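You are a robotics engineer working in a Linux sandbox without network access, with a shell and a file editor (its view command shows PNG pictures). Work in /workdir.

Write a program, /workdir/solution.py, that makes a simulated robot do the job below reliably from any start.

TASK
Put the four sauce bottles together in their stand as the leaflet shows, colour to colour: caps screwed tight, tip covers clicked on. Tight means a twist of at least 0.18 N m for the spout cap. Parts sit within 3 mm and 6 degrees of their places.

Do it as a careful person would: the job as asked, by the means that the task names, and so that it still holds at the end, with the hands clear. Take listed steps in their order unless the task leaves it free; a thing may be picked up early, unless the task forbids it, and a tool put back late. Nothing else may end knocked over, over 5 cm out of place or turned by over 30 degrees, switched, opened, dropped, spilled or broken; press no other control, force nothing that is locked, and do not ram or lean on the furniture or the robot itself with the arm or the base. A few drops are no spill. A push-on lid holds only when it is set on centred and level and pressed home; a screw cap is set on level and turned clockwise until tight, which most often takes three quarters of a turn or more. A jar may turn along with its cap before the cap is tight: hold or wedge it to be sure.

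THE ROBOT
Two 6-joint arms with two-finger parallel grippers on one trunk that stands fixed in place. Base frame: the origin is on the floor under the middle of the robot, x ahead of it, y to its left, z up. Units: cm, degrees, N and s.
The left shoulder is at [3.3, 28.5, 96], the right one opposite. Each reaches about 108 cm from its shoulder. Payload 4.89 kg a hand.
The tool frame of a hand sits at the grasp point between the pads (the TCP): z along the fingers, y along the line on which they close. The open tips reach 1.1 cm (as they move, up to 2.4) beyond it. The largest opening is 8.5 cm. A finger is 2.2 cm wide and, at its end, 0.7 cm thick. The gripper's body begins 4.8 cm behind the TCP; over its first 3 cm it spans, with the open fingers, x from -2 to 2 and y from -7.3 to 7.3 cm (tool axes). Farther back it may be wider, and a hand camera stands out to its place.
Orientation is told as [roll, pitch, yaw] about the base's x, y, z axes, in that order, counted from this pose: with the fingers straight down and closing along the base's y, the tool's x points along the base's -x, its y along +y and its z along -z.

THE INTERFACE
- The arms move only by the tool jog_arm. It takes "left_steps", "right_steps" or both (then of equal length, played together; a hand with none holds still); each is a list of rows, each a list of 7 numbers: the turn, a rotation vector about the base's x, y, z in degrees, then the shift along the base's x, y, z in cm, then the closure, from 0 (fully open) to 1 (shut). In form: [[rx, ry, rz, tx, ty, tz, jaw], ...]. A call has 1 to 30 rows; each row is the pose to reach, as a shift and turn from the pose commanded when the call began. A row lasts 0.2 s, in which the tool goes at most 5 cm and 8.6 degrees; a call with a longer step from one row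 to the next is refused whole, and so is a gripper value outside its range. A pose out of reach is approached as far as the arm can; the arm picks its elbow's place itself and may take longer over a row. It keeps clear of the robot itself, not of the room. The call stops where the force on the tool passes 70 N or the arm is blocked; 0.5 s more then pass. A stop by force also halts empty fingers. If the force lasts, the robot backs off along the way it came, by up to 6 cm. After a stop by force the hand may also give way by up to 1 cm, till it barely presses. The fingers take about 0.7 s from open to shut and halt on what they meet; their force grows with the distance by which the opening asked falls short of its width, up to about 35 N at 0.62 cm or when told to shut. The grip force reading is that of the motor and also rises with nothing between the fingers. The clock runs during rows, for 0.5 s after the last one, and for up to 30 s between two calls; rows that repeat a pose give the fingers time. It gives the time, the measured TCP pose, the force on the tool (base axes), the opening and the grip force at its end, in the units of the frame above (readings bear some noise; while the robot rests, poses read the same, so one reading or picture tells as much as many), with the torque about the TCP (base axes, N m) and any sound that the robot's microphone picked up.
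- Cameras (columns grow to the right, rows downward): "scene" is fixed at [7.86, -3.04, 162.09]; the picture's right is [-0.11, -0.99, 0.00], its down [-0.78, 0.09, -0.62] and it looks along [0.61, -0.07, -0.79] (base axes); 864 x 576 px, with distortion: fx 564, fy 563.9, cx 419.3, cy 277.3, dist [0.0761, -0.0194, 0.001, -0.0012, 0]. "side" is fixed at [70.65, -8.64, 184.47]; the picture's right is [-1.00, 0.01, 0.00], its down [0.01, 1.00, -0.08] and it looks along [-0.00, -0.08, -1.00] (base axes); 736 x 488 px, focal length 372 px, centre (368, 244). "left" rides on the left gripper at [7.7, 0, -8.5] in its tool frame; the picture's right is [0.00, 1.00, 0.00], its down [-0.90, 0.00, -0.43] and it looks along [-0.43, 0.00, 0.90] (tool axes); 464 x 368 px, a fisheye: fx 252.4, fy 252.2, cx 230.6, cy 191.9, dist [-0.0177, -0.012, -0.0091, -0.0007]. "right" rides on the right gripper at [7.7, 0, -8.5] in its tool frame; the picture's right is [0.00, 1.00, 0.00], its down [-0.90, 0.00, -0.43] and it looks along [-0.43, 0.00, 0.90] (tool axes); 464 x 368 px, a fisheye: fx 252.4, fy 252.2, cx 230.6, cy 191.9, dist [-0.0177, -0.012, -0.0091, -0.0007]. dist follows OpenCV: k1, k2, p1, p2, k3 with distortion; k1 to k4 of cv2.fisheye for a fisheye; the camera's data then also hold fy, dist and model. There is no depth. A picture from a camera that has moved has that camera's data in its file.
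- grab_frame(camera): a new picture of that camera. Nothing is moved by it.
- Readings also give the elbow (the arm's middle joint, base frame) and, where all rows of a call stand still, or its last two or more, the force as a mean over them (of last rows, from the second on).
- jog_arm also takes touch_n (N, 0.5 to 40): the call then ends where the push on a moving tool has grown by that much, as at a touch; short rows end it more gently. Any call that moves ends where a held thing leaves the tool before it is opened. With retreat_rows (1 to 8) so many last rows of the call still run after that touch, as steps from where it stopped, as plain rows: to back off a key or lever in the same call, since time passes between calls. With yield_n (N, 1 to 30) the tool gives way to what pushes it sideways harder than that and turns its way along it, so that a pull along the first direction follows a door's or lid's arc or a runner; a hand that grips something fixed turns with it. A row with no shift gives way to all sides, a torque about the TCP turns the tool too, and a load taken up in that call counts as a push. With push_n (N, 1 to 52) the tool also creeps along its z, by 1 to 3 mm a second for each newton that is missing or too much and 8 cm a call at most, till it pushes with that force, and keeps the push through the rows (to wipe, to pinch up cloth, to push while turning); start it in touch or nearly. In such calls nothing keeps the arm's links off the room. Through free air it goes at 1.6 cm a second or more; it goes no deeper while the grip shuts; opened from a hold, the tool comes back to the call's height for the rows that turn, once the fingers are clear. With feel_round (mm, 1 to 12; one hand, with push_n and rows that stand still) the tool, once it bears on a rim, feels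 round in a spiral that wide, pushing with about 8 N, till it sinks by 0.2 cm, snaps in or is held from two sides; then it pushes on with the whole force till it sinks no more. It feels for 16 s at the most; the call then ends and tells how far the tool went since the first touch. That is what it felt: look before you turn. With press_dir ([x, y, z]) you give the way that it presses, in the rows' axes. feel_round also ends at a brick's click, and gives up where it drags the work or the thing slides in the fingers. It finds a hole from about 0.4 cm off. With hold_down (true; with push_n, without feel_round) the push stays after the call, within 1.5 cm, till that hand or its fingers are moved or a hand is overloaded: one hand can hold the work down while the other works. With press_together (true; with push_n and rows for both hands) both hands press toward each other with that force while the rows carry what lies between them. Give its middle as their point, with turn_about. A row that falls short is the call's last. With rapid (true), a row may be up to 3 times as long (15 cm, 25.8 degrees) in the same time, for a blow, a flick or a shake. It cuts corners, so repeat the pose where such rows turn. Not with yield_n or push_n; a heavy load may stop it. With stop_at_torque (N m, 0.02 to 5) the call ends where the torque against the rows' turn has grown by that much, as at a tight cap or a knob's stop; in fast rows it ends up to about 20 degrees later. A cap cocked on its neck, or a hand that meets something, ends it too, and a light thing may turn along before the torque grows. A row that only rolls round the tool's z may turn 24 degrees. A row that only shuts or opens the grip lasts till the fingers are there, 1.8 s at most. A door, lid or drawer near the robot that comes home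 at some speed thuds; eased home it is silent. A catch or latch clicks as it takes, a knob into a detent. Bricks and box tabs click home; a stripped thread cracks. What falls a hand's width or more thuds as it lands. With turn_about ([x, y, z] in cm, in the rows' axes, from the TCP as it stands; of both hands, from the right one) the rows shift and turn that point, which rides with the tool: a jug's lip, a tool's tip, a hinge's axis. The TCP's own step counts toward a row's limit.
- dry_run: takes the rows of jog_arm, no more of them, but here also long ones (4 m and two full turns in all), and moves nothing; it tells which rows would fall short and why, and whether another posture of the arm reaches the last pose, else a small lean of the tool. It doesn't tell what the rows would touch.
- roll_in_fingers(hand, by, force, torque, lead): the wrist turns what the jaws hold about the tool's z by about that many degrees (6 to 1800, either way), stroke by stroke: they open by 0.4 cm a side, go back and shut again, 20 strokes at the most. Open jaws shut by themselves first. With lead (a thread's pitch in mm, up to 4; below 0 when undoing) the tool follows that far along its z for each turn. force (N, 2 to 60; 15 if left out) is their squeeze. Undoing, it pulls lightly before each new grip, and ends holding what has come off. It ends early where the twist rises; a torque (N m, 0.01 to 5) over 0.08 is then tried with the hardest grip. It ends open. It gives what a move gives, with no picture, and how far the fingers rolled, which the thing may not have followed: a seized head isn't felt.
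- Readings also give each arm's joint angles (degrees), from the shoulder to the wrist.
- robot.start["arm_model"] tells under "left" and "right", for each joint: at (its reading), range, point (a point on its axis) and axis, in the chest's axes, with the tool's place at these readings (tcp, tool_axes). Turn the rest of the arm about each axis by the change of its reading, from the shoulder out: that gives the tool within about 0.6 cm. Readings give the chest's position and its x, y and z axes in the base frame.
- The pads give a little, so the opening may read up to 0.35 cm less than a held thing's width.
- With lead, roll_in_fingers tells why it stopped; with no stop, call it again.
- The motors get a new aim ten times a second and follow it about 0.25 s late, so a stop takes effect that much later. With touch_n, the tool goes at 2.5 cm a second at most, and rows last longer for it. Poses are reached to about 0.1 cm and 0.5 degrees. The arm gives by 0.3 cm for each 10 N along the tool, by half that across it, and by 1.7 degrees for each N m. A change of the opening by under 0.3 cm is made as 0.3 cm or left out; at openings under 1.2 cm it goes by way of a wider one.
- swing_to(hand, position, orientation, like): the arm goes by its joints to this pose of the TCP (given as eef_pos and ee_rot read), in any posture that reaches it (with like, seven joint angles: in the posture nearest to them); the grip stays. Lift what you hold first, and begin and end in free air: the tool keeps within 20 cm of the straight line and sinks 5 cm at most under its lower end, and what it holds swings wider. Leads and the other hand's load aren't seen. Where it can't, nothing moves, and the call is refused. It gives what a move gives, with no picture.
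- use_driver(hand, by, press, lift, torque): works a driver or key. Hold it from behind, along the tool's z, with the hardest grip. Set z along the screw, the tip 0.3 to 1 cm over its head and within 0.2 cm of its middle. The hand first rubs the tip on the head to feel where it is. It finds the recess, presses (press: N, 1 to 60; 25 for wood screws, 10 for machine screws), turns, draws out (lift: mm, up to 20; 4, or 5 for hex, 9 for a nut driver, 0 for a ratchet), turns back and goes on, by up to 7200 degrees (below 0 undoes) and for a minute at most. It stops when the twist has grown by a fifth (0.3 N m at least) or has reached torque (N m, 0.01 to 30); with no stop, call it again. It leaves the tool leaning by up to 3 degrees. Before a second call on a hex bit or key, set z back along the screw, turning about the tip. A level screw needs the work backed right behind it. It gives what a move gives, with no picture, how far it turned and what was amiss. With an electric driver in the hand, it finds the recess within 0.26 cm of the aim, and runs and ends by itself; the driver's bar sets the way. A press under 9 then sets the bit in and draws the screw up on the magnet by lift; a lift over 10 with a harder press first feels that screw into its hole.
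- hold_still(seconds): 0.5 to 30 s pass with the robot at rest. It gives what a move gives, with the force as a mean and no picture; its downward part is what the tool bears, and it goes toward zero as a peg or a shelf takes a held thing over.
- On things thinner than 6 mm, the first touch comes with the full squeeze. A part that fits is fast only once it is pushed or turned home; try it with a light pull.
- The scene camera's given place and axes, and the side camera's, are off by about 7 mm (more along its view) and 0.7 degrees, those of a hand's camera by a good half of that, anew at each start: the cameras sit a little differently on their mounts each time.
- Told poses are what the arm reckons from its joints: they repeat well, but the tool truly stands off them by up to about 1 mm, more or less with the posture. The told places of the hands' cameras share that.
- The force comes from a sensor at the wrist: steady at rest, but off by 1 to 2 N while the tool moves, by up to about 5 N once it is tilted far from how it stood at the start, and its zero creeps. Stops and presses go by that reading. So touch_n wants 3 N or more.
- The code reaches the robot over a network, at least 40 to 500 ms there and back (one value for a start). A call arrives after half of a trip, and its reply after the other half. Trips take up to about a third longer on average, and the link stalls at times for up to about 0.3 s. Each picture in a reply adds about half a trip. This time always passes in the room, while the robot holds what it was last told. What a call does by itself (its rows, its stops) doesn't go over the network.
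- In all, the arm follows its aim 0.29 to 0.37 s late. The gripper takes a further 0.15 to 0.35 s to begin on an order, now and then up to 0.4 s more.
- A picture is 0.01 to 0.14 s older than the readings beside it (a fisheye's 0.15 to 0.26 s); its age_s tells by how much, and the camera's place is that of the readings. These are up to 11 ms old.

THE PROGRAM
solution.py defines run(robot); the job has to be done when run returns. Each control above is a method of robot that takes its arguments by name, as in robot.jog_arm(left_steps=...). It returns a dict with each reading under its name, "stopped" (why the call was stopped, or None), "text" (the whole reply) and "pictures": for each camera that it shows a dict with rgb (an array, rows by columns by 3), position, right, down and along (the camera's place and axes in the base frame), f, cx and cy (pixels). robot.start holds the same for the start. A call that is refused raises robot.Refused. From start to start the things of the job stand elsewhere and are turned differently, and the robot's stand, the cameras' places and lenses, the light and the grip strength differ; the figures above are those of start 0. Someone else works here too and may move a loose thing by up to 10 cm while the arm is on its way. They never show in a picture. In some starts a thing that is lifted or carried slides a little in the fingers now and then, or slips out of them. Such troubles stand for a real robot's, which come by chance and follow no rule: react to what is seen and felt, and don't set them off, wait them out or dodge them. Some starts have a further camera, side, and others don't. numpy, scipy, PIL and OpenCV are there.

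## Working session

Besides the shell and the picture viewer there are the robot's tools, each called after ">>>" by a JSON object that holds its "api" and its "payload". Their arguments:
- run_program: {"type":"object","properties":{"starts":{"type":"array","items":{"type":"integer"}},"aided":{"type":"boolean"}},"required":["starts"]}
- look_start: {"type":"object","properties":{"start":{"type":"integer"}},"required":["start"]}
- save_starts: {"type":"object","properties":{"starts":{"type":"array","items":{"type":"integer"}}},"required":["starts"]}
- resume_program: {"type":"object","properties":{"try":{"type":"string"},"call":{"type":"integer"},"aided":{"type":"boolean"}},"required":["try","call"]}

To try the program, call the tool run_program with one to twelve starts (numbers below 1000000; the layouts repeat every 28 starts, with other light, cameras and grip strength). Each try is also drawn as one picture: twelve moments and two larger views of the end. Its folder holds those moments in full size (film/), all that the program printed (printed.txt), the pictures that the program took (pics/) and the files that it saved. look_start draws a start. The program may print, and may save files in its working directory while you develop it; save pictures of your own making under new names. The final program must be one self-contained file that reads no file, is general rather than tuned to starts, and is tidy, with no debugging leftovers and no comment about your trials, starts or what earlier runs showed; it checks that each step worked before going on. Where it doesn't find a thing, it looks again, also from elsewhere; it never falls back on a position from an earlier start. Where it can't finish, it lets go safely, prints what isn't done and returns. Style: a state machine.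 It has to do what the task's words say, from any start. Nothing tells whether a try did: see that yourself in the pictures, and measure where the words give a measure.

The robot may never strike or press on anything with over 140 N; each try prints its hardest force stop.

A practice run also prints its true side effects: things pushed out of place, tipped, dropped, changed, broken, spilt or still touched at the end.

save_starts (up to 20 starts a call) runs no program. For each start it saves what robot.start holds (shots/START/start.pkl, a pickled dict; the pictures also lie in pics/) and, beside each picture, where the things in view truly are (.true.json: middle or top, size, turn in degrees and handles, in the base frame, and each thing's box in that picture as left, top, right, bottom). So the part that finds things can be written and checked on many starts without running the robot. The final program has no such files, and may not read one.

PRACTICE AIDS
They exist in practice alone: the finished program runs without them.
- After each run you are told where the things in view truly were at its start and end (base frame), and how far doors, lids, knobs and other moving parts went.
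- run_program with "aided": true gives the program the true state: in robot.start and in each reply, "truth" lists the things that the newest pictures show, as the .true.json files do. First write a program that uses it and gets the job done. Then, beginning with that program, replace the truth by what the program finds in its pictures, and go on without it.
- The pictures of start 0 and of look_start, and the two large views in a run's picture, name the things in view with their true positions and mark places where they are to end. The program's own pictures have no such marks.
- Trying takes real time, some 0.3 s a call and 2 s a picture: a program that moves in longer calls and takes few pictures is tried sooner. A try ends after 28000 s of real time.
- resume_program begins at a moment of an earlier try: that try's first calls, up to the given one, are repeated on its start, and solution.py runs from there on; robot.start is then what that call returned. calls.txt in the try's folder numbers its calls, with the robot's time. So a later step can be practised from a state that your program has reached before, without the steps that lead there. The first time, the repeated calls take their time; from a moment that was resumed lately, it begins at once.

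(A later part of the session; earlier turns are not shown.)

View /workdir/tmp/a.png

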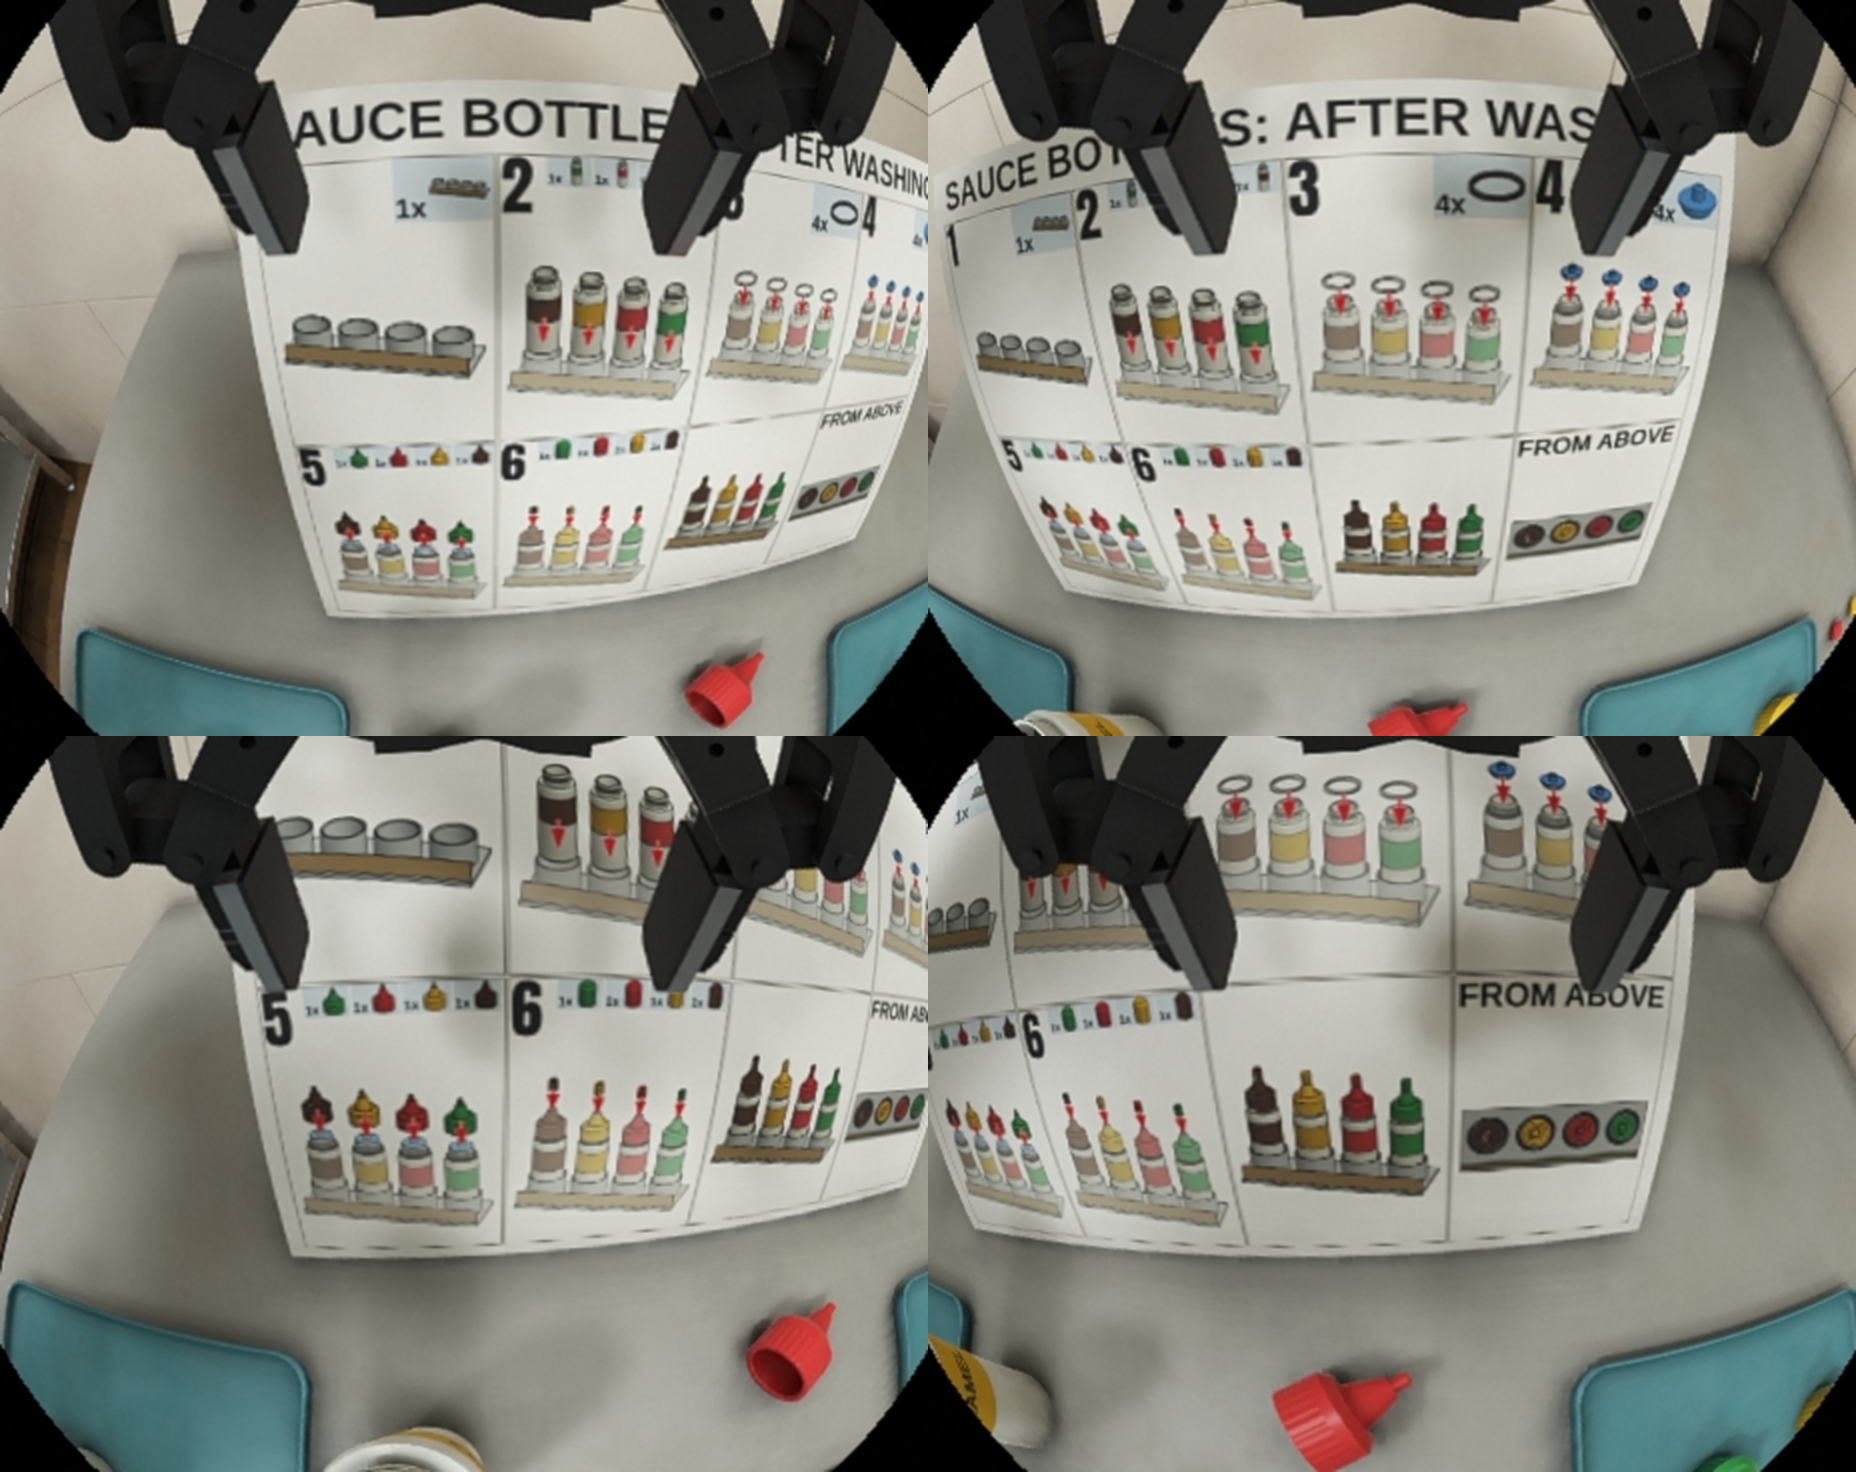

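```bash
cd /workdir; mkdir -p dev; cat > dev/probe.py <<'E'
import numpy as np, os, sys, pickle, time
from scipy.spatial.transform import Rotation as Rot
R0=np.diag([-1.,1,-1])
def Rof(rpy): return Rot.from_euler('xyz',rpy,degrees=True).as_matrix()@R0
Z=np.array([0,0,1.])
def frame(z,y):
    z=np.array(z,float); z/=np.linalg.norm(z); y=np.array(y,float); y-=z*(z@y); y/=np.linalg.norm(y)
    return np.array([np.cross(y,z),y,z]).T
class A:
    def __init__(s,robot):
        s.r=robot; s.last=robot.start; s.jaw={h:(0 if s.last[h+'_opening']>8.3 else 1) for h in('left','right')}; s.log=[]
    def pose(s,h): return np.array(s.last[h+'_eef_pos']),Rof(s.last[h+'_ee_rot'])
    def say(s,h,tag=''):
        L=s.last
        print(tag,h,L[h+'_eef_pos'],L[h+'_ee_rot'],'F',L[h+'_wrist_force'],'T',L[h+'_wrist_torque'],'open',L[h+'_opening'],L[h+'_finger_force'],L['stopped'],L['t'],[k+':'+str(L[k]) for k in L if not k.startswith(('left_','right_','chest','text','pictures','stopped','t','left joints','right joints'))])
    def go(s,h,p=None,R=None,jaw=None,step=4,quiet=False,**kw):
        if jaw is not None: s.jaw[h]=jaw
        if p is None: p=s.pose(h)[0]
        if R is None: R=s.pose(h)[1]
        while True:
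            p0,Rr=s.pose(h); d=np.array(p)-p0; rv=Rot.from_matrix(R@Rr.T).as_rotvec(degrees=True)
            n=int(max(np.linalg.norm(d)/step,np.linalg.norm(rv)/8))+1
            rows=[list(rv*k/n)+list(d*k/n)+[s.jaw[h]] for k in range(1,min(n,30)+1)]
            s.last=s.r.jog_arm(**{h+'_steps':[[float(x) for x in r] for r in rows]},**kw)
            if n<=30 or s.last['stopped']: break
        if not quiet: s.say(h,str(np.round(p,2)))
    def by(s,h,d,**kw): s.go(h,s.pose(h)[0]+d,**kw)
    def grip(s,h,jaw):
        s.jaw[h]=jaw
        s.last=s.r.jog_arm(**{h+'_steps':[[0,0,0,0,0,0,jaw]]*3}); s.say(h,'grip %.3f'%jaw)
    def shot(s,h,tag=''):
        r=s.r.grab_frame(camera=h); p=r['pictures'][h]
        s.log.append(dict(tag=tag,cam=h,pic=p,read={k:v for k,v in s.last.items() if k not in('pictures','text')}))
        pickle.dump(s.log,open('log.pkl','wb')); return p
    def campose(s,target,dist,along,down):
        along=np.array(along,float); along/=np.linalg.norm(along)
        down=np.array(down,float); down-=along*(along@down); down/=np.linalg.norm(down)
        right=np.cross(down,along)
        Ct=np.array([[0,1,0],[-0.902,0,-0.4316],[-0.4316,0,0.902]]).T
        R=np.array([right,down,along]).T@Ct.T
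        R=Rot.from_matrix(R).as_matrix()
        c=np.array(target)-along*dist
        return c-R@np.array([7.7,0,-8.5]),R
    def cam(s,h,target,dist,along,down,tag=''):
        s.go(h,*s.campose(target,dist,along,down))
        return s.shot(h,tag)
a0=np.radians(-45); U=np.array([np.cos(a0),np.sin(a0),0]); V=np.array([-np.sin(a0),np.cos(a0),0])
O=np.array([66,-7,72.])
T=lambda u,v,z: O+u*U+v*V+z*Z
E
cat > dev/mont.py <<'E'
import sys,pickle,cv2,numpy as np,glob
# mont.py run [scale] [cols] [idx...]  -> tmp/a.png
run=sys.argv[1]; sc=float(sys.argv[2]); cols=int(sys.argv[3])
L=pickle.load(open(glob.glob(f'/workdir/runs/{run}*/log.pkl')[0],'rb'))
idx=[int(x) for x in sys.argv[4:]] or range(len(L))
ims=[]
for i in idx:
    im=cv2.resize(L[i]['pic']['rgb'],(int(464*sc),int(368*sc)),interpolation=cv2.INTER_CUBIC)
    cv2.putText(im,f"{i} {L[i]['tag']}",(5,20),0,0.6,(255,0,255),2); ims.append(im)
while len(ims)%cols: ims.append(ims[0]*0)
cv2.imwrite('/workdir/tmp/a.png',np.vstack([np.hstack(ims[r:r+cols]) for r in range(0,len(ims),cols)])[...,::-1])
E
cat > solution.py <<'E'
import sys; sys.path.insert(0,'/workdir/dev')
from probe import *
def run(robot):
    a=A(robot)
    a.go('right',[55,-45,102],R0)
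    # left: seal
    a.go('left',[43.7,1.8,100],R0)
    Rv=frame(-Z,U)
    a.go('left',[43.7,1.8,95],frame(-Z,V))
    a.go('left',[43.7,1.8,90],frame(-Z,V)); a.shot('left','seals')
    a.go('left',[36.6,8.2,90],frame(-Z,V))
    a.go('left',[36.6,8.2,77],frame(-Z,V)); a.shot('left','seal close')
    a.go('left',[36.6,8.2,95],frame(-Z,V))
    a.go('left',[46.9,17.7,95],R0)
    a.go('left',[46.9,17.7,86],R0); a.shot('left','bottle')
    a.go('left',[46.9,17.7,100],R0)
    a.go('left',T(-3,0,28),frame(-Z,-U))
    a.go('left',T(-3,0,16),frame(-Z,-U)); a.shot('left','stand')
    a.go('left',T(-3,0,28),frame(-Z,-U))
    a.go('left',[50,35,105],R0)
    a.go('right',T(8,0,28),frame(-Z,-U))
    a.go('right',T(8,0,8),frame(-Z,-U)); a.shot('right','stand')
    a.go('right',T(8,0,20),frame(-Z,-U))
    a.go('right',T(29,0,15),frame(-Z,-U))
    a.go('right',T(29,0,4),frame(-Z,-U)); a.shot('right','valve')
    a.go('right',T(29,0,15),frame(-Z,-U))
    a.go('right',T(23.5,-17.7,15),R0)
    a.go('right',T(23.5,-17.7,3),R0); a.shot('right','cover')
    a.go('right',T(23.5,-17.7,3),frame(-Z,V)); a.shot('right','cover')
    a.go('right',T(23.5,-17.7,20),R0)
E
```

```text
(no output)
```

>>> {"api": "run_program", "payload": {"starts": [0]}}

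```text
start 0: the program ran to its end; ended at 44 s after 32 calls; force stops 0; side effects: none; picture: runs/004_start0/film.png
truly, at the start (base frame, cm): bottle stand middle [66.0, -7.0, 74.4], turned -45.0 degrees; chocolate bottle middle [46.9, 17.7, 79.1], turned -45.0 degrees; neck seal middle [38.0, 16.0, 73.6], turned -45.0 degrees; drip valve middle [62.1, -25.6, 73.0], turned 165.0 degrees; caramel bottle middle [64.9, 8.7, 78.5], turned 49.0 degrees; neck seal middle [44.4, 9.6, 73.6], turned -45.0 degrees; drip valve middle [86.5, -27.5, 73.6], turned -45.0 degrees; berry bottle middle [53.5, -15.3, 78.5], turned 121.0 degrees; neck seal middle [36.6, 8.2, 73.6], turned -45.0 degrees; drip valve middle [76.3, -43.0, 73.0], turned -115.0 degrees; mint bottle middle [51.2, -5.9, 78.5], turned -128.0 degrees; neck seal middle [43.7, 1.8, 73.6], turned -45.0 degrees; drip valve middle [94.5, -45.8, 73.0], turned -3.0 degrees; spout cap middle [100.8, -42.3, 73.7], turned -49.0 degrees; tip cover middle [70.1, -36.2, 72.7], turned 132.0 degrees; spout cap middle [96.0, -26.4, 75.3], turned -45.0 degrees
truly, at the end (base frame, cm): bottle stand middle [66.0, -7.0, 74.4], turned -45.0 degrees; chocolate bottle middle [46.9, 17.7, 79.1], turned -45.0 degrees; neck seal middle [38.0, 16.0, 73.6], turned -45.0 degrees; drip valve middle [62.1, -25.6, 73.0], turned 165.0 degrees; caramel bottle middle [64.9, 8.7, 78.5], turned 49.0 degrees; neck seal middle [44.4, 9.6, 73.6], turned -45.0 degrees; drip valve middle [86.5, -27.5, 73.6], turned -45.0 degrees; berry bottle middle [53.5, -15.3, 78.5], turned 121.0 degrees; neck seal middle [36.6, 8.2, 73.6], turned -45.0 degrees; drip valve middle [76.3, -43.0, 73.0], turned -115.0 degrees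; mint bottle middle [51.2, -5.9, 78.5], turned -128.0 degrees; neck seal middle [43.7, 1.8, 73.6], turned -45.0 degrees; drip valve middle [94.5, -45.8, 73.0], turned -3.0 degrees; spout cap middle [100.8, -42.3, 73.7], turned -49.0 degrees; tip cover middle [70.1, -36.2, 72.7], turned 132.0 degrees; spout cap middle [96.0, -26.4, 75.3], turned -45.0 degrees
0.05, -0.08, 0.0] open 8.53 0.0 None 9.3 []
[36.6  8.2 95. ] left [36.55, 8.25, 95.04] [-0.1, -0.1, -45.0] F [-0.3, -0.2, -0.1] T [0.01, -0.04, -0.01] open 8.53 0.0 None 11.2 []
[46.9 17.7 95. ] left [46.92, 17.67, 94.96] [0.2, 0.3, 0.2] F [-0.1, -0.3, -0.1] T [0.02, 0.0, -0.02] open 8.53 0.2 None 13.1 []
[46.9 17.7 86. ] left [46.96, 17.65, 85.91] [0.2, -0.1, 0.1] F [-0.5, -0.3, 0.1] T [0.04, -0.05, 0.0] open 8.53 0.0 None 14.4 []
[ 46.9  17.7 100. ] left [46.8, 17.76, 100.08] [-0.4, -0.1, -0.4] F [-0.1, -0.2, 0.4] T [0.02, -0.02, -0.01] open 8.53 0.0 None 16.0 []
[ 63.88  -4.88 100.  ] left [63.92, -4.94, 99.93] [0.6, -0.2, 45.2] F [-0.2, -0.5, -0.1] T [0.08, -0.02, 0.0] open 8.53 0.0 None 18.3 []
[63.88 -4.88 88.  ] left [63.96, -4.85, 88.07] [-0.3, 0.1, 45.1] F [0.0, -0.7, 0.7] T [0.08, 0.02, 0.0] open 8.53 0.0 None 19.6 []
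[ 63.88  -4.88 100.  ] left [63.83, -4.83, 100.06] [-0.3, 0.1, 45.1] F [-0.4, -0.6, -0.5] T [0.09, -0.06, -0.01] open 8.53 0.0 None 21.1 []
[ 50  35 105] left [49.92, 34.99, 104.95] [0.0, -0.1, 0.0] F [-0.6, -0.5, -0.2] T [0.07, -0.08, -0.02] open 8.53 0.1 None 23.9 []
[ 71.66 -12.66 100.  ] right [71.59, -12.71, 99.96] [-0.2, -0.1, 44.8] F [-0.2, 0.0, 0.2] T [-0.01, -0.03, 0.02] open 8.53 0.1 None 27.5 []
[ 71.66 -12.66  80.  ] right [71.71, -12.62, 79.96] [-0.1, 0.1, 45.3] F [-0.3, 0.6, 0.0] T [-0.09, -0.04, 0.01] open 8.53 0.0 None 30.1 []
[ 71.66 -12.66  92.  ] right [71.68, -12.61, 92.1] [0.2, 0.2, 44.8] F [-0.4, 0.2, -0.1] T [-0.01, -0.05, -0.01] open 8.53 0.0 None 31.7 []
[ 86.51 -27.51  87.  ] right [86.49, -27.56, 86.95] [0.6, -0.1, 44.9] F [-0.3, 0.4, -0.2] T [-0.05, -0.05, 0.02] open 8.53 0.1 None 33.6 []
[ 86.51 -27.51  76.  ] right [86.57, -27.49, 76.03] [-0.3, -0.1, 45.4] F [0.0, 0.4, -0.1] T [-0.05, -0.02, 0.02] open 8.53 0.0 None 34.9 []
[ 86.51 -27.51  87.  ] right [86.48, -27.45, 87.01] [-0.3, -0.1, 44.9] F [-0.2, 0.1, -0.8] T [-0.03, -0.03, 0.0] open 8.53 0.2 None 36.4 []
[ 70.1  -36.13  87.  ] right [70.05, -36.13, 86.95] [0.4, 0.1, -0.4] F [-0.1, 0.7, 0.0] T [-0.1, -0.01, -0.01] open 8.53 0.1 None 38.4 []
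[ 70.1  -36.13  75.  ] right [70.12, -36.14, 75.02] [-0.2, 0.3, 0.2] F [0.0, 0.8, 0.5] T [-0.11, 0.03, 0.01] open 8.53 0.1 None 39.6 []
[ 70.1  -36.13  75.  ] right [70.13, -36.14, 75.01] [-0.3, -0.2, -45.0] F [-0.3, 0.4, 0.2] T [-0.06, -0.04, 0.01] open 8.53 0.1 None 41.7 []
[ 70.1  -36.13  92.  ] right [70.05, -36.13, 92.02] [0.1, 0.0, 0.1] F [-0.8, 0.3, -0.1] T [-0.05, -0.11, 0.0] open 8.53 0.1 None 43.8 []
```

```bash
cd /workdir; python3 dev/mont.py 004 1.4 3
```

```text
(no output)
```

View /workdir/tmp/a.png

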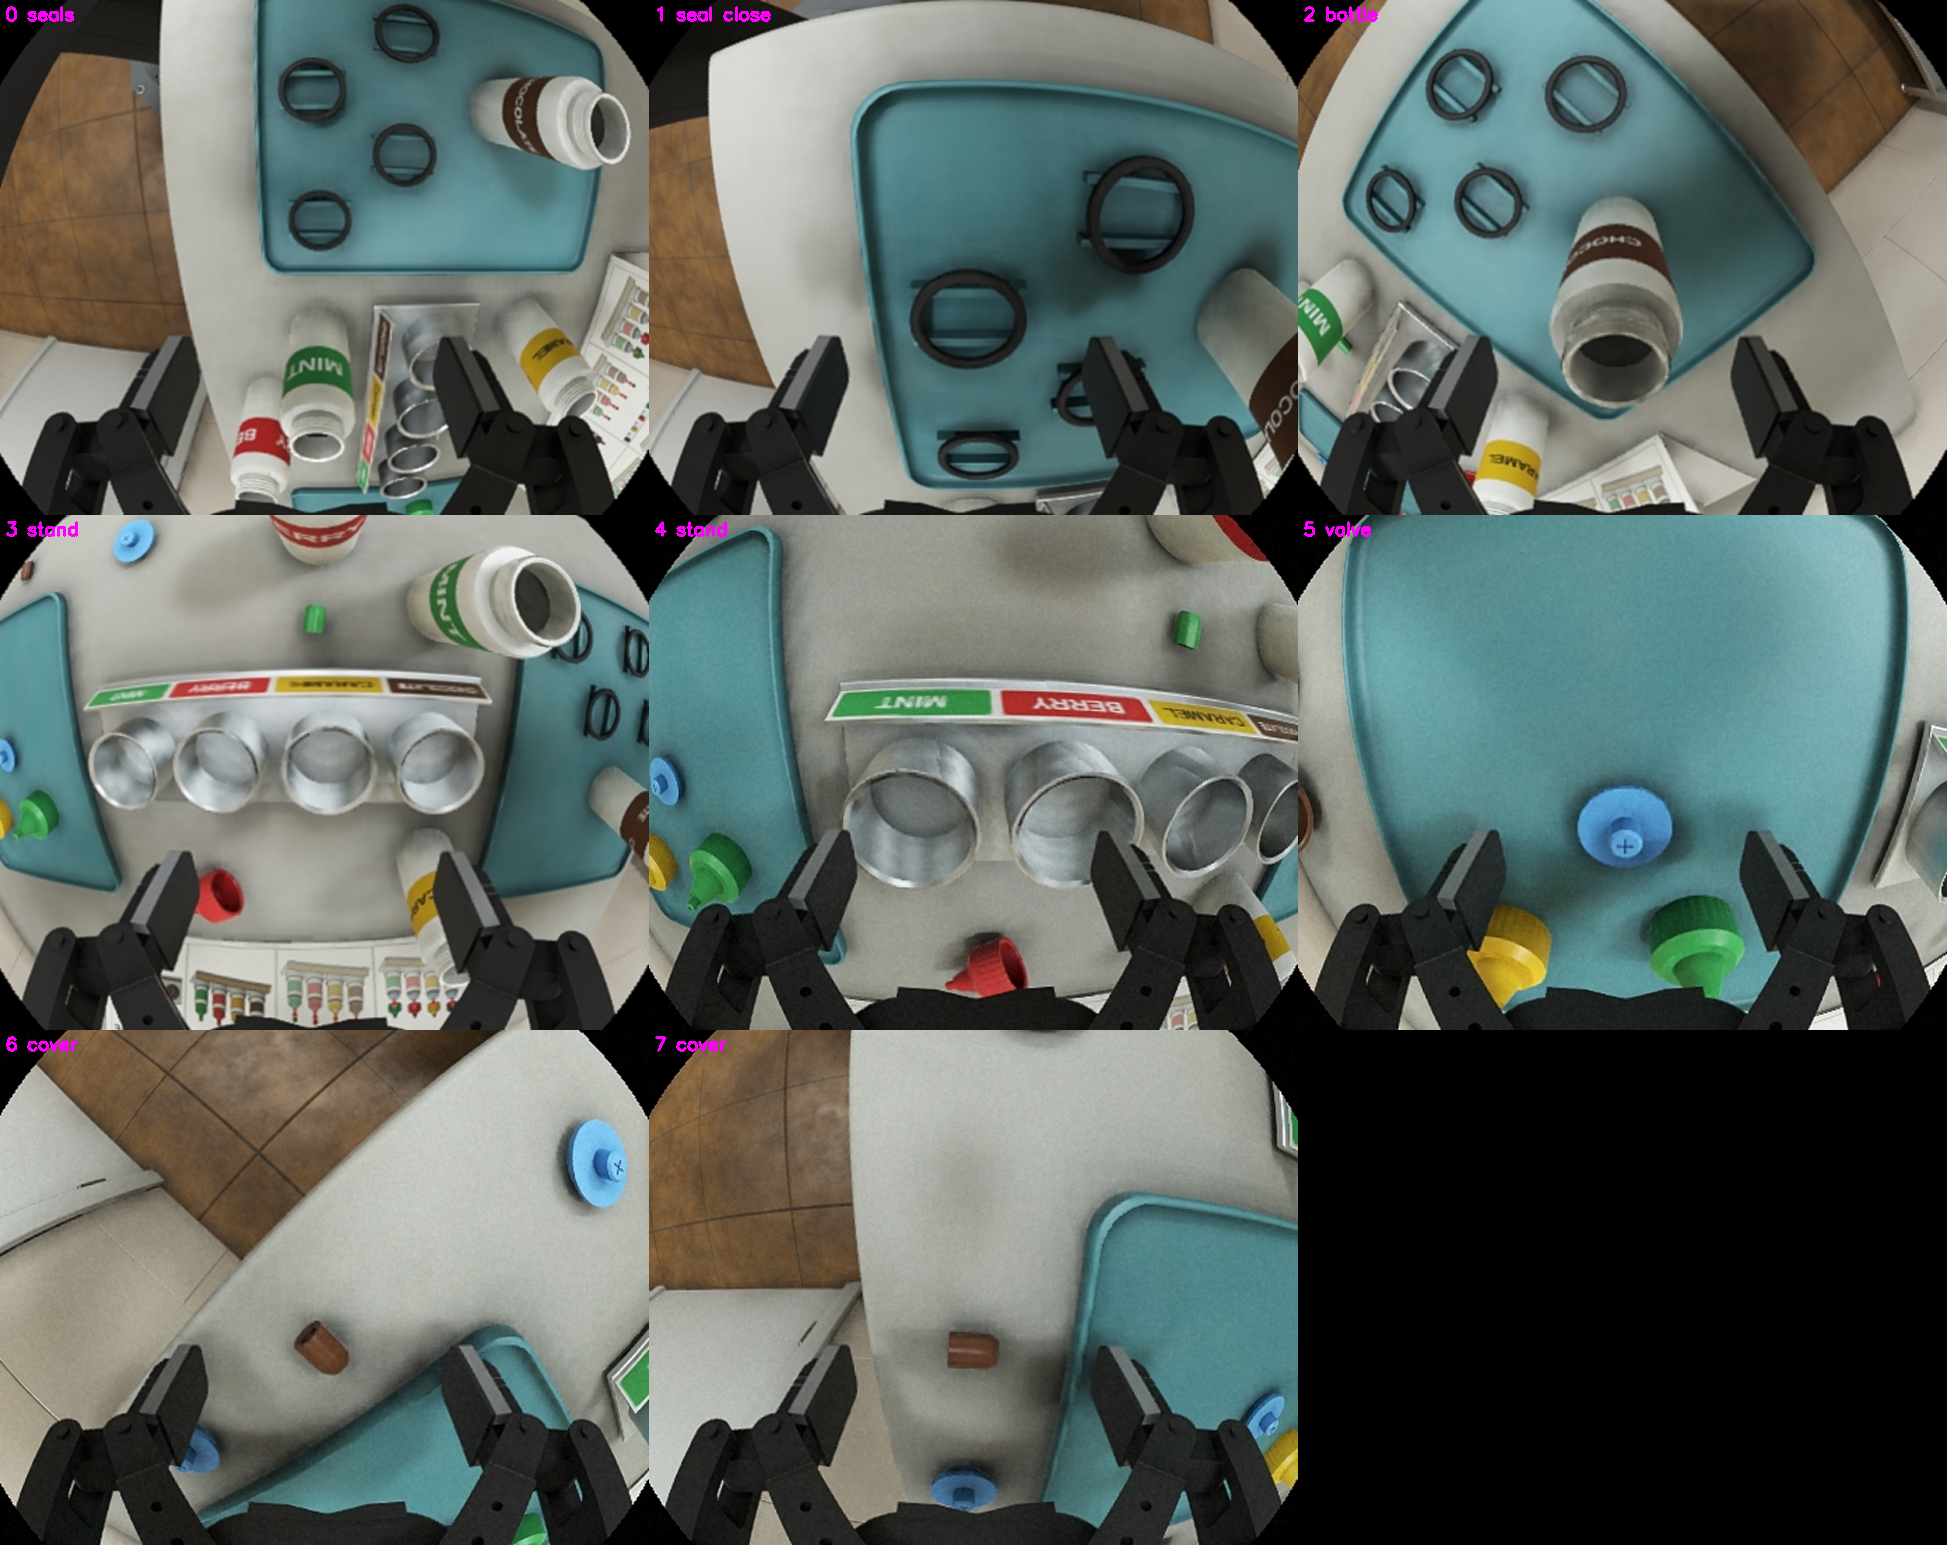

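```bash
cd /workdir; cat > dev/kin.py <<'E'
import numpy as np
from math import sin,cos,atan2,asin,acos,hypot,radians,degrees,pi
Z=np.array([0,0,1.])
RANGE=np.array([[-170,170],[-95,112],[2,164],[-66,273],[-170,170],[-175,175.]])
def ik(h,p,R,flip=1):
    s=1 if h=='right' else -1
    B=np.array([6,-42*s,96.]); tz=R[:,2]; w=p-24.2*tz-B
    rho=hypot(w[0],w[1]); phi=atan2(w[1],w[0])-s*asin(13.4/rho)
    e=np.array([cos(phi),sin(phi),0]); n=np.array([-sin(phi),cos(phi),0])
    d=-flip*np.cross(n,tz); d/=np.linalg.norm(d); th=atan2(-d[2],d@e)
    t0=-sin(th)*e-cos(th)*Z
    q5=90+degrees(atan2(-s*(tz@n),tz@t0)); q5=(q5+180)%360-180
    w1=w-10*d; a,b=w1@e,w1[2]; r=hypot(a,b)
    c=(r*r-42.5**2-39.2**2)/(2*42.5*39.2)
    if abs(c)>1: return None
    q3=acos(c); q2=atan2(a,b)-atan2(39.2*sin(q3),42.5+39.2*cos(q3))
    q4=(degrees(q2+q3-th)+76)%360-76
    q6=degrees(atan2(s*np.cross(-d,R[:,0])@tz,-d@R[:,0]))
    return np.array([s*degrees(phi),degrees(q2),degrees(q3),q4,q5,q6])
def ok(q): return q is not None and (q>RANGE[:,0]+3).all() and (q<RANGE[:,1]-3).all()
E
cat > tmp/t.py <<'E'
import sys; sys.path.insert(0,'dev')
from probe import *; from kin import *
np.set_printoptions(precision=1,suppress=True)
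print(ik('left',np.array([89.6,3.25,90.7]),Rof([0.1,-11.3,45.1])),[19.2, 75.6, 0.0, 4.1, 84.5, 100.2, 63.8])
print(ik('right',np.array([53.11, -33.27, 101.63]),Rof([0,0,0])),[-5.7, -1.5, 0.0, 110.3, 108.9, 90.0, -5.7])
a=A.__new__(A)
for h,sg in (('left',-1),('right',1)):
  for az in (30,45,60,90,120):
    for dn in (1,-1):
        al=np.array([cos(radians(az)),sg*sin(radians(az)),0])
        p,R=a.campose([62,0,108],15,al,dn*Z)
        print(h,az,dn,p,ik(h,p,R))
E
python3 tmp/t.py
```

```text
[ 19.2  75.2   4.9  85.  100.2  63.9] [19.2, 75.6, 0.0, 4.1, 84.5, 100.2, 63.8]
[ -5.7  -1.5 110.3 108.8  90.   -5.7] [-5.7, -1.5, 0.0, 110.3, 108.9, 90.0, -5.7]
left 30 1 [ 58.5   2.  111.3] [ 23.3  10.7 119.  194.   84.   -2.9]
left 30 -1 [ 58.5   2.  104.7] [  23.3   52.   108.3  276.    84.  -177.1]
left 45 1 [ 59.2   2.8 111.3] [ 14.7  10.  119.4 190.4  62.9 -14.2]
left 45 -1 [ 59.2   2.8 104.7] [  14.7   52.   107.3  278.3   62.9 -165.8]
left 60 1 [ 60.    3.5 111.3] [  8.   11.1 116.4 179.7  44.7 -28.9]
left 60 -1 [ 60.    3.5 104.7] [   8.    53.2  100.3  281.3   44.7 -151.1]
left 90 1 [ 62.    4.  111.3] [  2.8  15.2  99.4 120.4  25.7 -83.5]
left 90 -1 [ 62.    4.  104.7] [  2.8  58.7  70.5 -56.6  25.7 -96.5]
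left 120 1 [ 64.    3.5 111.3] [   5.1   34.    60.2   52.9   35.1 -137.1]
left 120 -1 [ 64.    3.5 104.7] [  5.1  69.9  34.4 -34.4  35.1 -42.9]
right 30 1 [ 58.5  -2.  111.3] [ 23.3  10.7 119.  194.   84.   -2.9]
right 30 -1 [ 58.5  -2.  104.7] [  23.3   52.   108.3  276.    84.  -177.1]
right 45 1 [ 59.2  -2.8 111.3] [ 14.7  10.  119.4 190.4  62.9 -14.2]
right 45 -1 [ 59.2  -2.8 104.7] [  14.7   52.   107.3  278.3   62.9 -165.8]
right 60 1 [ 60.   -3.5 111.3] [  8.   11.1 116.4 179.7  44.7 -28.9]
right 60 -1 [ 60.   -3.5 104.7] [   8.    53.2  100.3  281.3   44.7 -151.1]
right 90 1 [ 62.   -4.  111.3] [  2.8  15.2  99.4 120.4  25.7 -83.5]
right 90 -1 [ 62.   -4.  104.7] [  2.8  58.7  70.5 -56.6  25.7 -96.5]
right 120 1 [ 64.   -3.5 111.3] [   5.1   34.    60.2   52.9   35.1 -137.1]
right 120 -1 [ 64.   -3.5 104.7] [  5.1  69.9  34.4 -34.4  35.1 -42.9]
```

```bash
cd /workdir; cat >> dev/probe.py <<'E'
def tip(w): return 1.1+np.sqrt(5.75**2-(w/2-0.55)**2)-4.4
def az(d): return np.array([np.cos(np.radians(d)),np.sin(np.radians(d)),0])
E
cat > solution.py <<'E'
import sys; sys.path.insert(0,'/workdir/dev')
from probe import *
def run(robot):
    a=A(robot)
    for j in (0.1,0.2,0.3,0.4,0.5,0.6,0.7,0.8,0.9,0.95,1,0.9,0.8,0.5): a.grip('right',j)
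    a.shot('right','half')
    S=np.array([62,0,112.])
    a.go('left',[55,16,115],R0)
    a.go('left',*a.campose(S,14,az(-45),-Z))
    Rs=frame(-Z,az(45))
    def show(tag,dz):
        a.go('right',a.pose('right')[0]*[1,1,0]+[0,0,100])
        a.go('right',S+az(-45)*12+Z*dz,Rs)
        a.go('right',S+Z*dz,Rs)
        a.shot('left',tag); a.shot('right',tag)
        a.go('right',S+az(-45)*12+Z*dz,Rs)
    def pick(p,R,tag,dz,jaw=1):
        p=np.array(p)
        a.go('right',[p[0]-8,p[1],98],R,jaw=0.3)
        a.go('right',p+Z*6,R); a.go('right',p,R); a.shot('right',tag); a.grip('right',jaw)
        a.go('right',p+Z*6,R);a.go('right',[p[0]-8,p[1],98],R)
        show(tag,dz)
        a.go('right',[p[0]-8,p[1],98],R)
        a.go('right',p+Z*6,R); a.go('right',p,R); a.grip('right',0.3)
        a.go('right',p+Z*6,R);a.go('right',[p[0]-8,p[1],98],R)
    pick([62.1,-25.6,73.3+2.45],R0,'valve',2.5)
    pick([70.1,-36.2,72.25+2.45],frame(-Z,az(42)),'cover',2.5)
    pick([96.0,-26.4,73.6+2.2],R0,'cap',0.5)
E
```

```text
(no output)
```

>>> {"api": "run_program", "payload": {"starts": [0]}}

```text
start 0: the program ran to its end; ended at 110 s after 74 calls; force stops 0; side effects: none; picture: runs/005_start0/film.png
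truly, at the start (base frame, cm): bottle stand middle [66.0, -7.0, 74.4], turned -45.0 degrees; chocolate bottle middle [46.9, 17.7, 79.1], turned -45.0 degrees; neck seal middle [38.0, 16.0, 73.6], turned -45.0 degrees; drip valve middle [62.1, -25.6, 73.0], turned 165.0 degrees; caramel bottle middle [64.9, 8.7, 78.5], turned 49.0 degrees; neck seal middle [44.4, 9.6, 73.6], turned -45.0 degrees; drip valve middle [86.5, -27.5, 73.6], turned -45.0 degrees; berry bottle middle [53.5, -15.3, 78.5], turned 121.0 degrees; neck seal middle [36.6, 8.2, 73.6], turned -45.0 degrees; drip valve middle [76.3, -43.0, 73.0], turned -115.0 degrees; mint bottle middle [51.2, -5.9, 78.5], turned -128.0 degrees; neck seal middle [43.7, 1.8, 73.6], turned -45.0 degrees; drip valve middle [94.5, -45.8, 73.0], turned -3.0 degrees; spout cap middle [100.8, -42.3, 73.7], turned -49.0 degrees; tip cover middle [70.1, -36.2, 72.7], turned 132.0 degrees; spout cap middle [96.0, -26.4, 75.3], turned -45.0 degrees
truly, at the end (base frame, cm): bottle stand middle [66.0, -7.0, 74.4], turned -45.0 degrees; chocolate bottle middle [46.9, 17.7, 79.1], turned -45.0 degrees; neck seal middle [38.0, 16.0, 73.6], turned -45.0 degrees; drip valve middle [62.1, -25.6, 73.0], turned 165.0 degrees; caramel bottle middle [64.9, 8.7, 78.5], turned 49.0 degrees; neck seal middle [44.4, 9.6, 73.6], turned -45.0 degrees; drip valve middle [86.8, -27.3, 73.6], turned -45.0 degrees; berry bottle middle [53.5, -15.3, 78.5], turned 121.0 degrees; neck seal middle [36.6, 8.2, 73.6], turned -45.0 degrees; drip valve middle [76.3, -43.0, 73.0], turned -115.0 degrees; mint bottle middle [51.2, -5.9, 78.5], turned -128.0 degrees; neck seal middle [43.7, 1.8, 73.6], turned -45.0 degrees; drip valve middle [94.5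, -45.8, 73.0], turned -3.0 degrees; spout cap middle [100.8, -42.3, 73.7], turned -49.0 degrees; tip cover middle [70.1, -36.2, 72.7], turned 132.0 degrees; spout cap middle [96.2, -26.4, 75.3], turned -46.0 degrees
.8, 0.1] T [-0.07, 0.03, 0.04] open 5.92 0.1 None 80.3 []
[ 70.1 -36.2  80.7] right [70.06, -36.19, 80.69] [0.0, -0.3, -48.2] F [-0.1, 0.0, -0.5] T [-0.02, 0.01, -0.02] open 5.97 0.0 None 81.5 []
[ 62.1 -36.2  98. ] right [62.11, -36.18, 97.99] [0.1, -0.2, -47.7] F [-0.3, 0.2, -0.2] T [-0.04, -0.03, 0.0] open 5.97 0.0 None 83.2 []
[ 88.  -26.4  98. ] right [88.02, -26.39, 98.03] [-0.1, 0.5, -0.1] F [-0.1, 0.4, 0.1] T [-0.08, -0.03, 0.03] open 5.97 0.0 None 85.3 []
[ 96.  -26.4  81.8] right [95.97, -26.39, 81.84] [-0.1, 0.0, -0.2] F [-0.1, 0.3, 0.3] T [-0.03, -0.02, 0.02] open 5.97 0.1 None 87.0 []
[ 96.  -26.4  75.8] right [96.03, -26.43, 75.75] [0.3, -0.2, 0.2] F [-0.5, 0.6, -0.1] T [-0.11, -0.07, 0.02] open 5.97 0.0 None 88.2 []
grip 1.000 right [96.02, -26.43, 75.78] [0.3, -0.2, 0.2] F [0.0, 0.7, 0.2] T [-0.1, 0.01, 0.02] open 4.47 34.3 None 90.7 []
[ 96.  -26.4  81.8] right [96.05, -26.44, 81.75] [-0.3, 0.0, 0.2] F [-0.4, 0.3, -0.5] T [-0.06, -0.04, 0.01] open 4.47 34.7 None 91.8 []
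[ 88.  -26.4  98. ] right [87.93, -26.36, 98.02] [0.1, 0.1, -0.3] F [0.0, 0.7, -0.1] T [-0.1, 0.01, 0.0] open 4.47 34.8 None 93.7 []
[ 87.93 -26.36 100.  ] right [87.94, -26.38, 99.99] [0.3, 0.0, -0.3] F [-0.1, 0.6, -0.8] T [-0.12, -0.01, 0.0] open 4.47 35.4 None 94.6 []
[ 70.49  -8.49 112.5 ] right [70.55, -8.51, 112.54] [-0.4, 0.0, -45.1] F [0.0, 0.4, -0.4] T [-0.06, 0.01, -0.01] open 4.47 34.8 None 96.7 []
[ 62.    0.  112.5] right [61.98, 0.03, 112.48] [0.1, 0.1, -45.0] F [-0.2, -0.2, 0.0] T [0.03, -0.02, 0.0] open 4.47 34.5 None 98.2 []
[ 70.49  -8.49 112.5 ] right [70.47, -8.43, 112.51] [0.1, 0.0, -44.9] F [-0.4, 0.5, -0.1] T [-0.08, -0.04, 0.01] open 4.47 34.8 None 100.0 []
[ 88.  -26.4  98. ] right [88.03, -26.45, 98.08] [0.3, -0.3, 0.0] F [-0.3, 0.8, 0.2] T [-0.12, -0.01, 0.02] open 4.47 34.9 None 102.3 []
[ 96.  -26.4  81.8] right [96.0, -26.36, 81.84] [-0.3, 0.1, -0.1] F [-0.2, 0.6, 0.4] T [-0.07, -0.01, 0.01] open 4.47 34.7 None 104.0 []
[ 96.  -26.4  75.8] right [95.96, -26.45, 75.77] [-0.3, 0.1, -0.1] F [0.2, -0.6, 2.6] T [0.04, 0.05, 0.02] open 4.47 35.1 None 105.1 []
grip 0.300 right [95.94, -26.45, 75.68] [-0.2, 0.1, -0.1] F [0.1, 0.3, 0.2] T [-0.06, 0.04, 0.0] open 6.0 0.0 None 106.8 []
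[ 96.  -26.4  81.8] right [96.04, -26.43, 81.8] [0.3, 0.1, 0.4] F [-0.2, 0.7, -0.4] T [-0.09, -0.01, -0.02] open 6.0 0.0 None 107.9 []
[ 88.  -26.4  98. ] right [87.99, -26.41, 97.99] [-0.2, -0.4, -0.1] F [-0.5, 0.3, -0.1] T [-0.03, -0.06, -0.02] open 6.0 0.0 None 109.6 []
```

```bash
cd /workdir; grep grip runs/005*/printed.txt | sed -E 's/\[[^]]*\]//g'; python3 dev/mont.py 005 1.4 3 1 2 3 4 5 6 7 8 9
```

```text
grip 0.100 right   F  T  open 7.63 0.0 None 1.5 
grip 0.200 right   F  T  open 6.84 0.1 None 3.2 
grip 0.300 right   F  T  open 5.92 0.0 None 4.9 
grip 0.400 right   F  T  open 5.13 0.0 None 6.8 
grip 0.500 right   F  T  open 4.23 0.1 None 8.5 
grip 0.600 right   F  T  open 3.45 0.0 None 10.2 
grip 0.700 right   F  T  open 2.52 0.1 None 11.9 
grip 0.800 right   F  T  open 1.71 0.2 None 13.8 
grip 0.900 right   F  T  open 0.87 0.1 None 15.5 
grip 0.950 right   F  T  open 0.35 0.1 None 18.0 
grip 1.000 right   F  T  open 0.0 28.3 None 19.3 
grip 0.900 right   F  T  open 0.81 0.1 None 20.9 
grip 0.800 right   F  T  open 1.68 0.1 None 22.6 
grip 0.500 right   F  T  open 4.29 0.1 None 24.6 
grip 1.000 right   F  T  open 1.19 35.1 None 37.2 
grip 0.300 right   F  T  open 6.0 0.0 None 53.4 
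grip 1.000 right   F  T  open 1.8 34.8 None 63.7 
grip 0.300 right   F  T  open 5.92 0.1 None 80.3 
grip 1.000 right   F  T  open 4.47 34.3 None 90.7 
grip 0.300 right   F  T  open 6.0 0.0 None 106.8 
```

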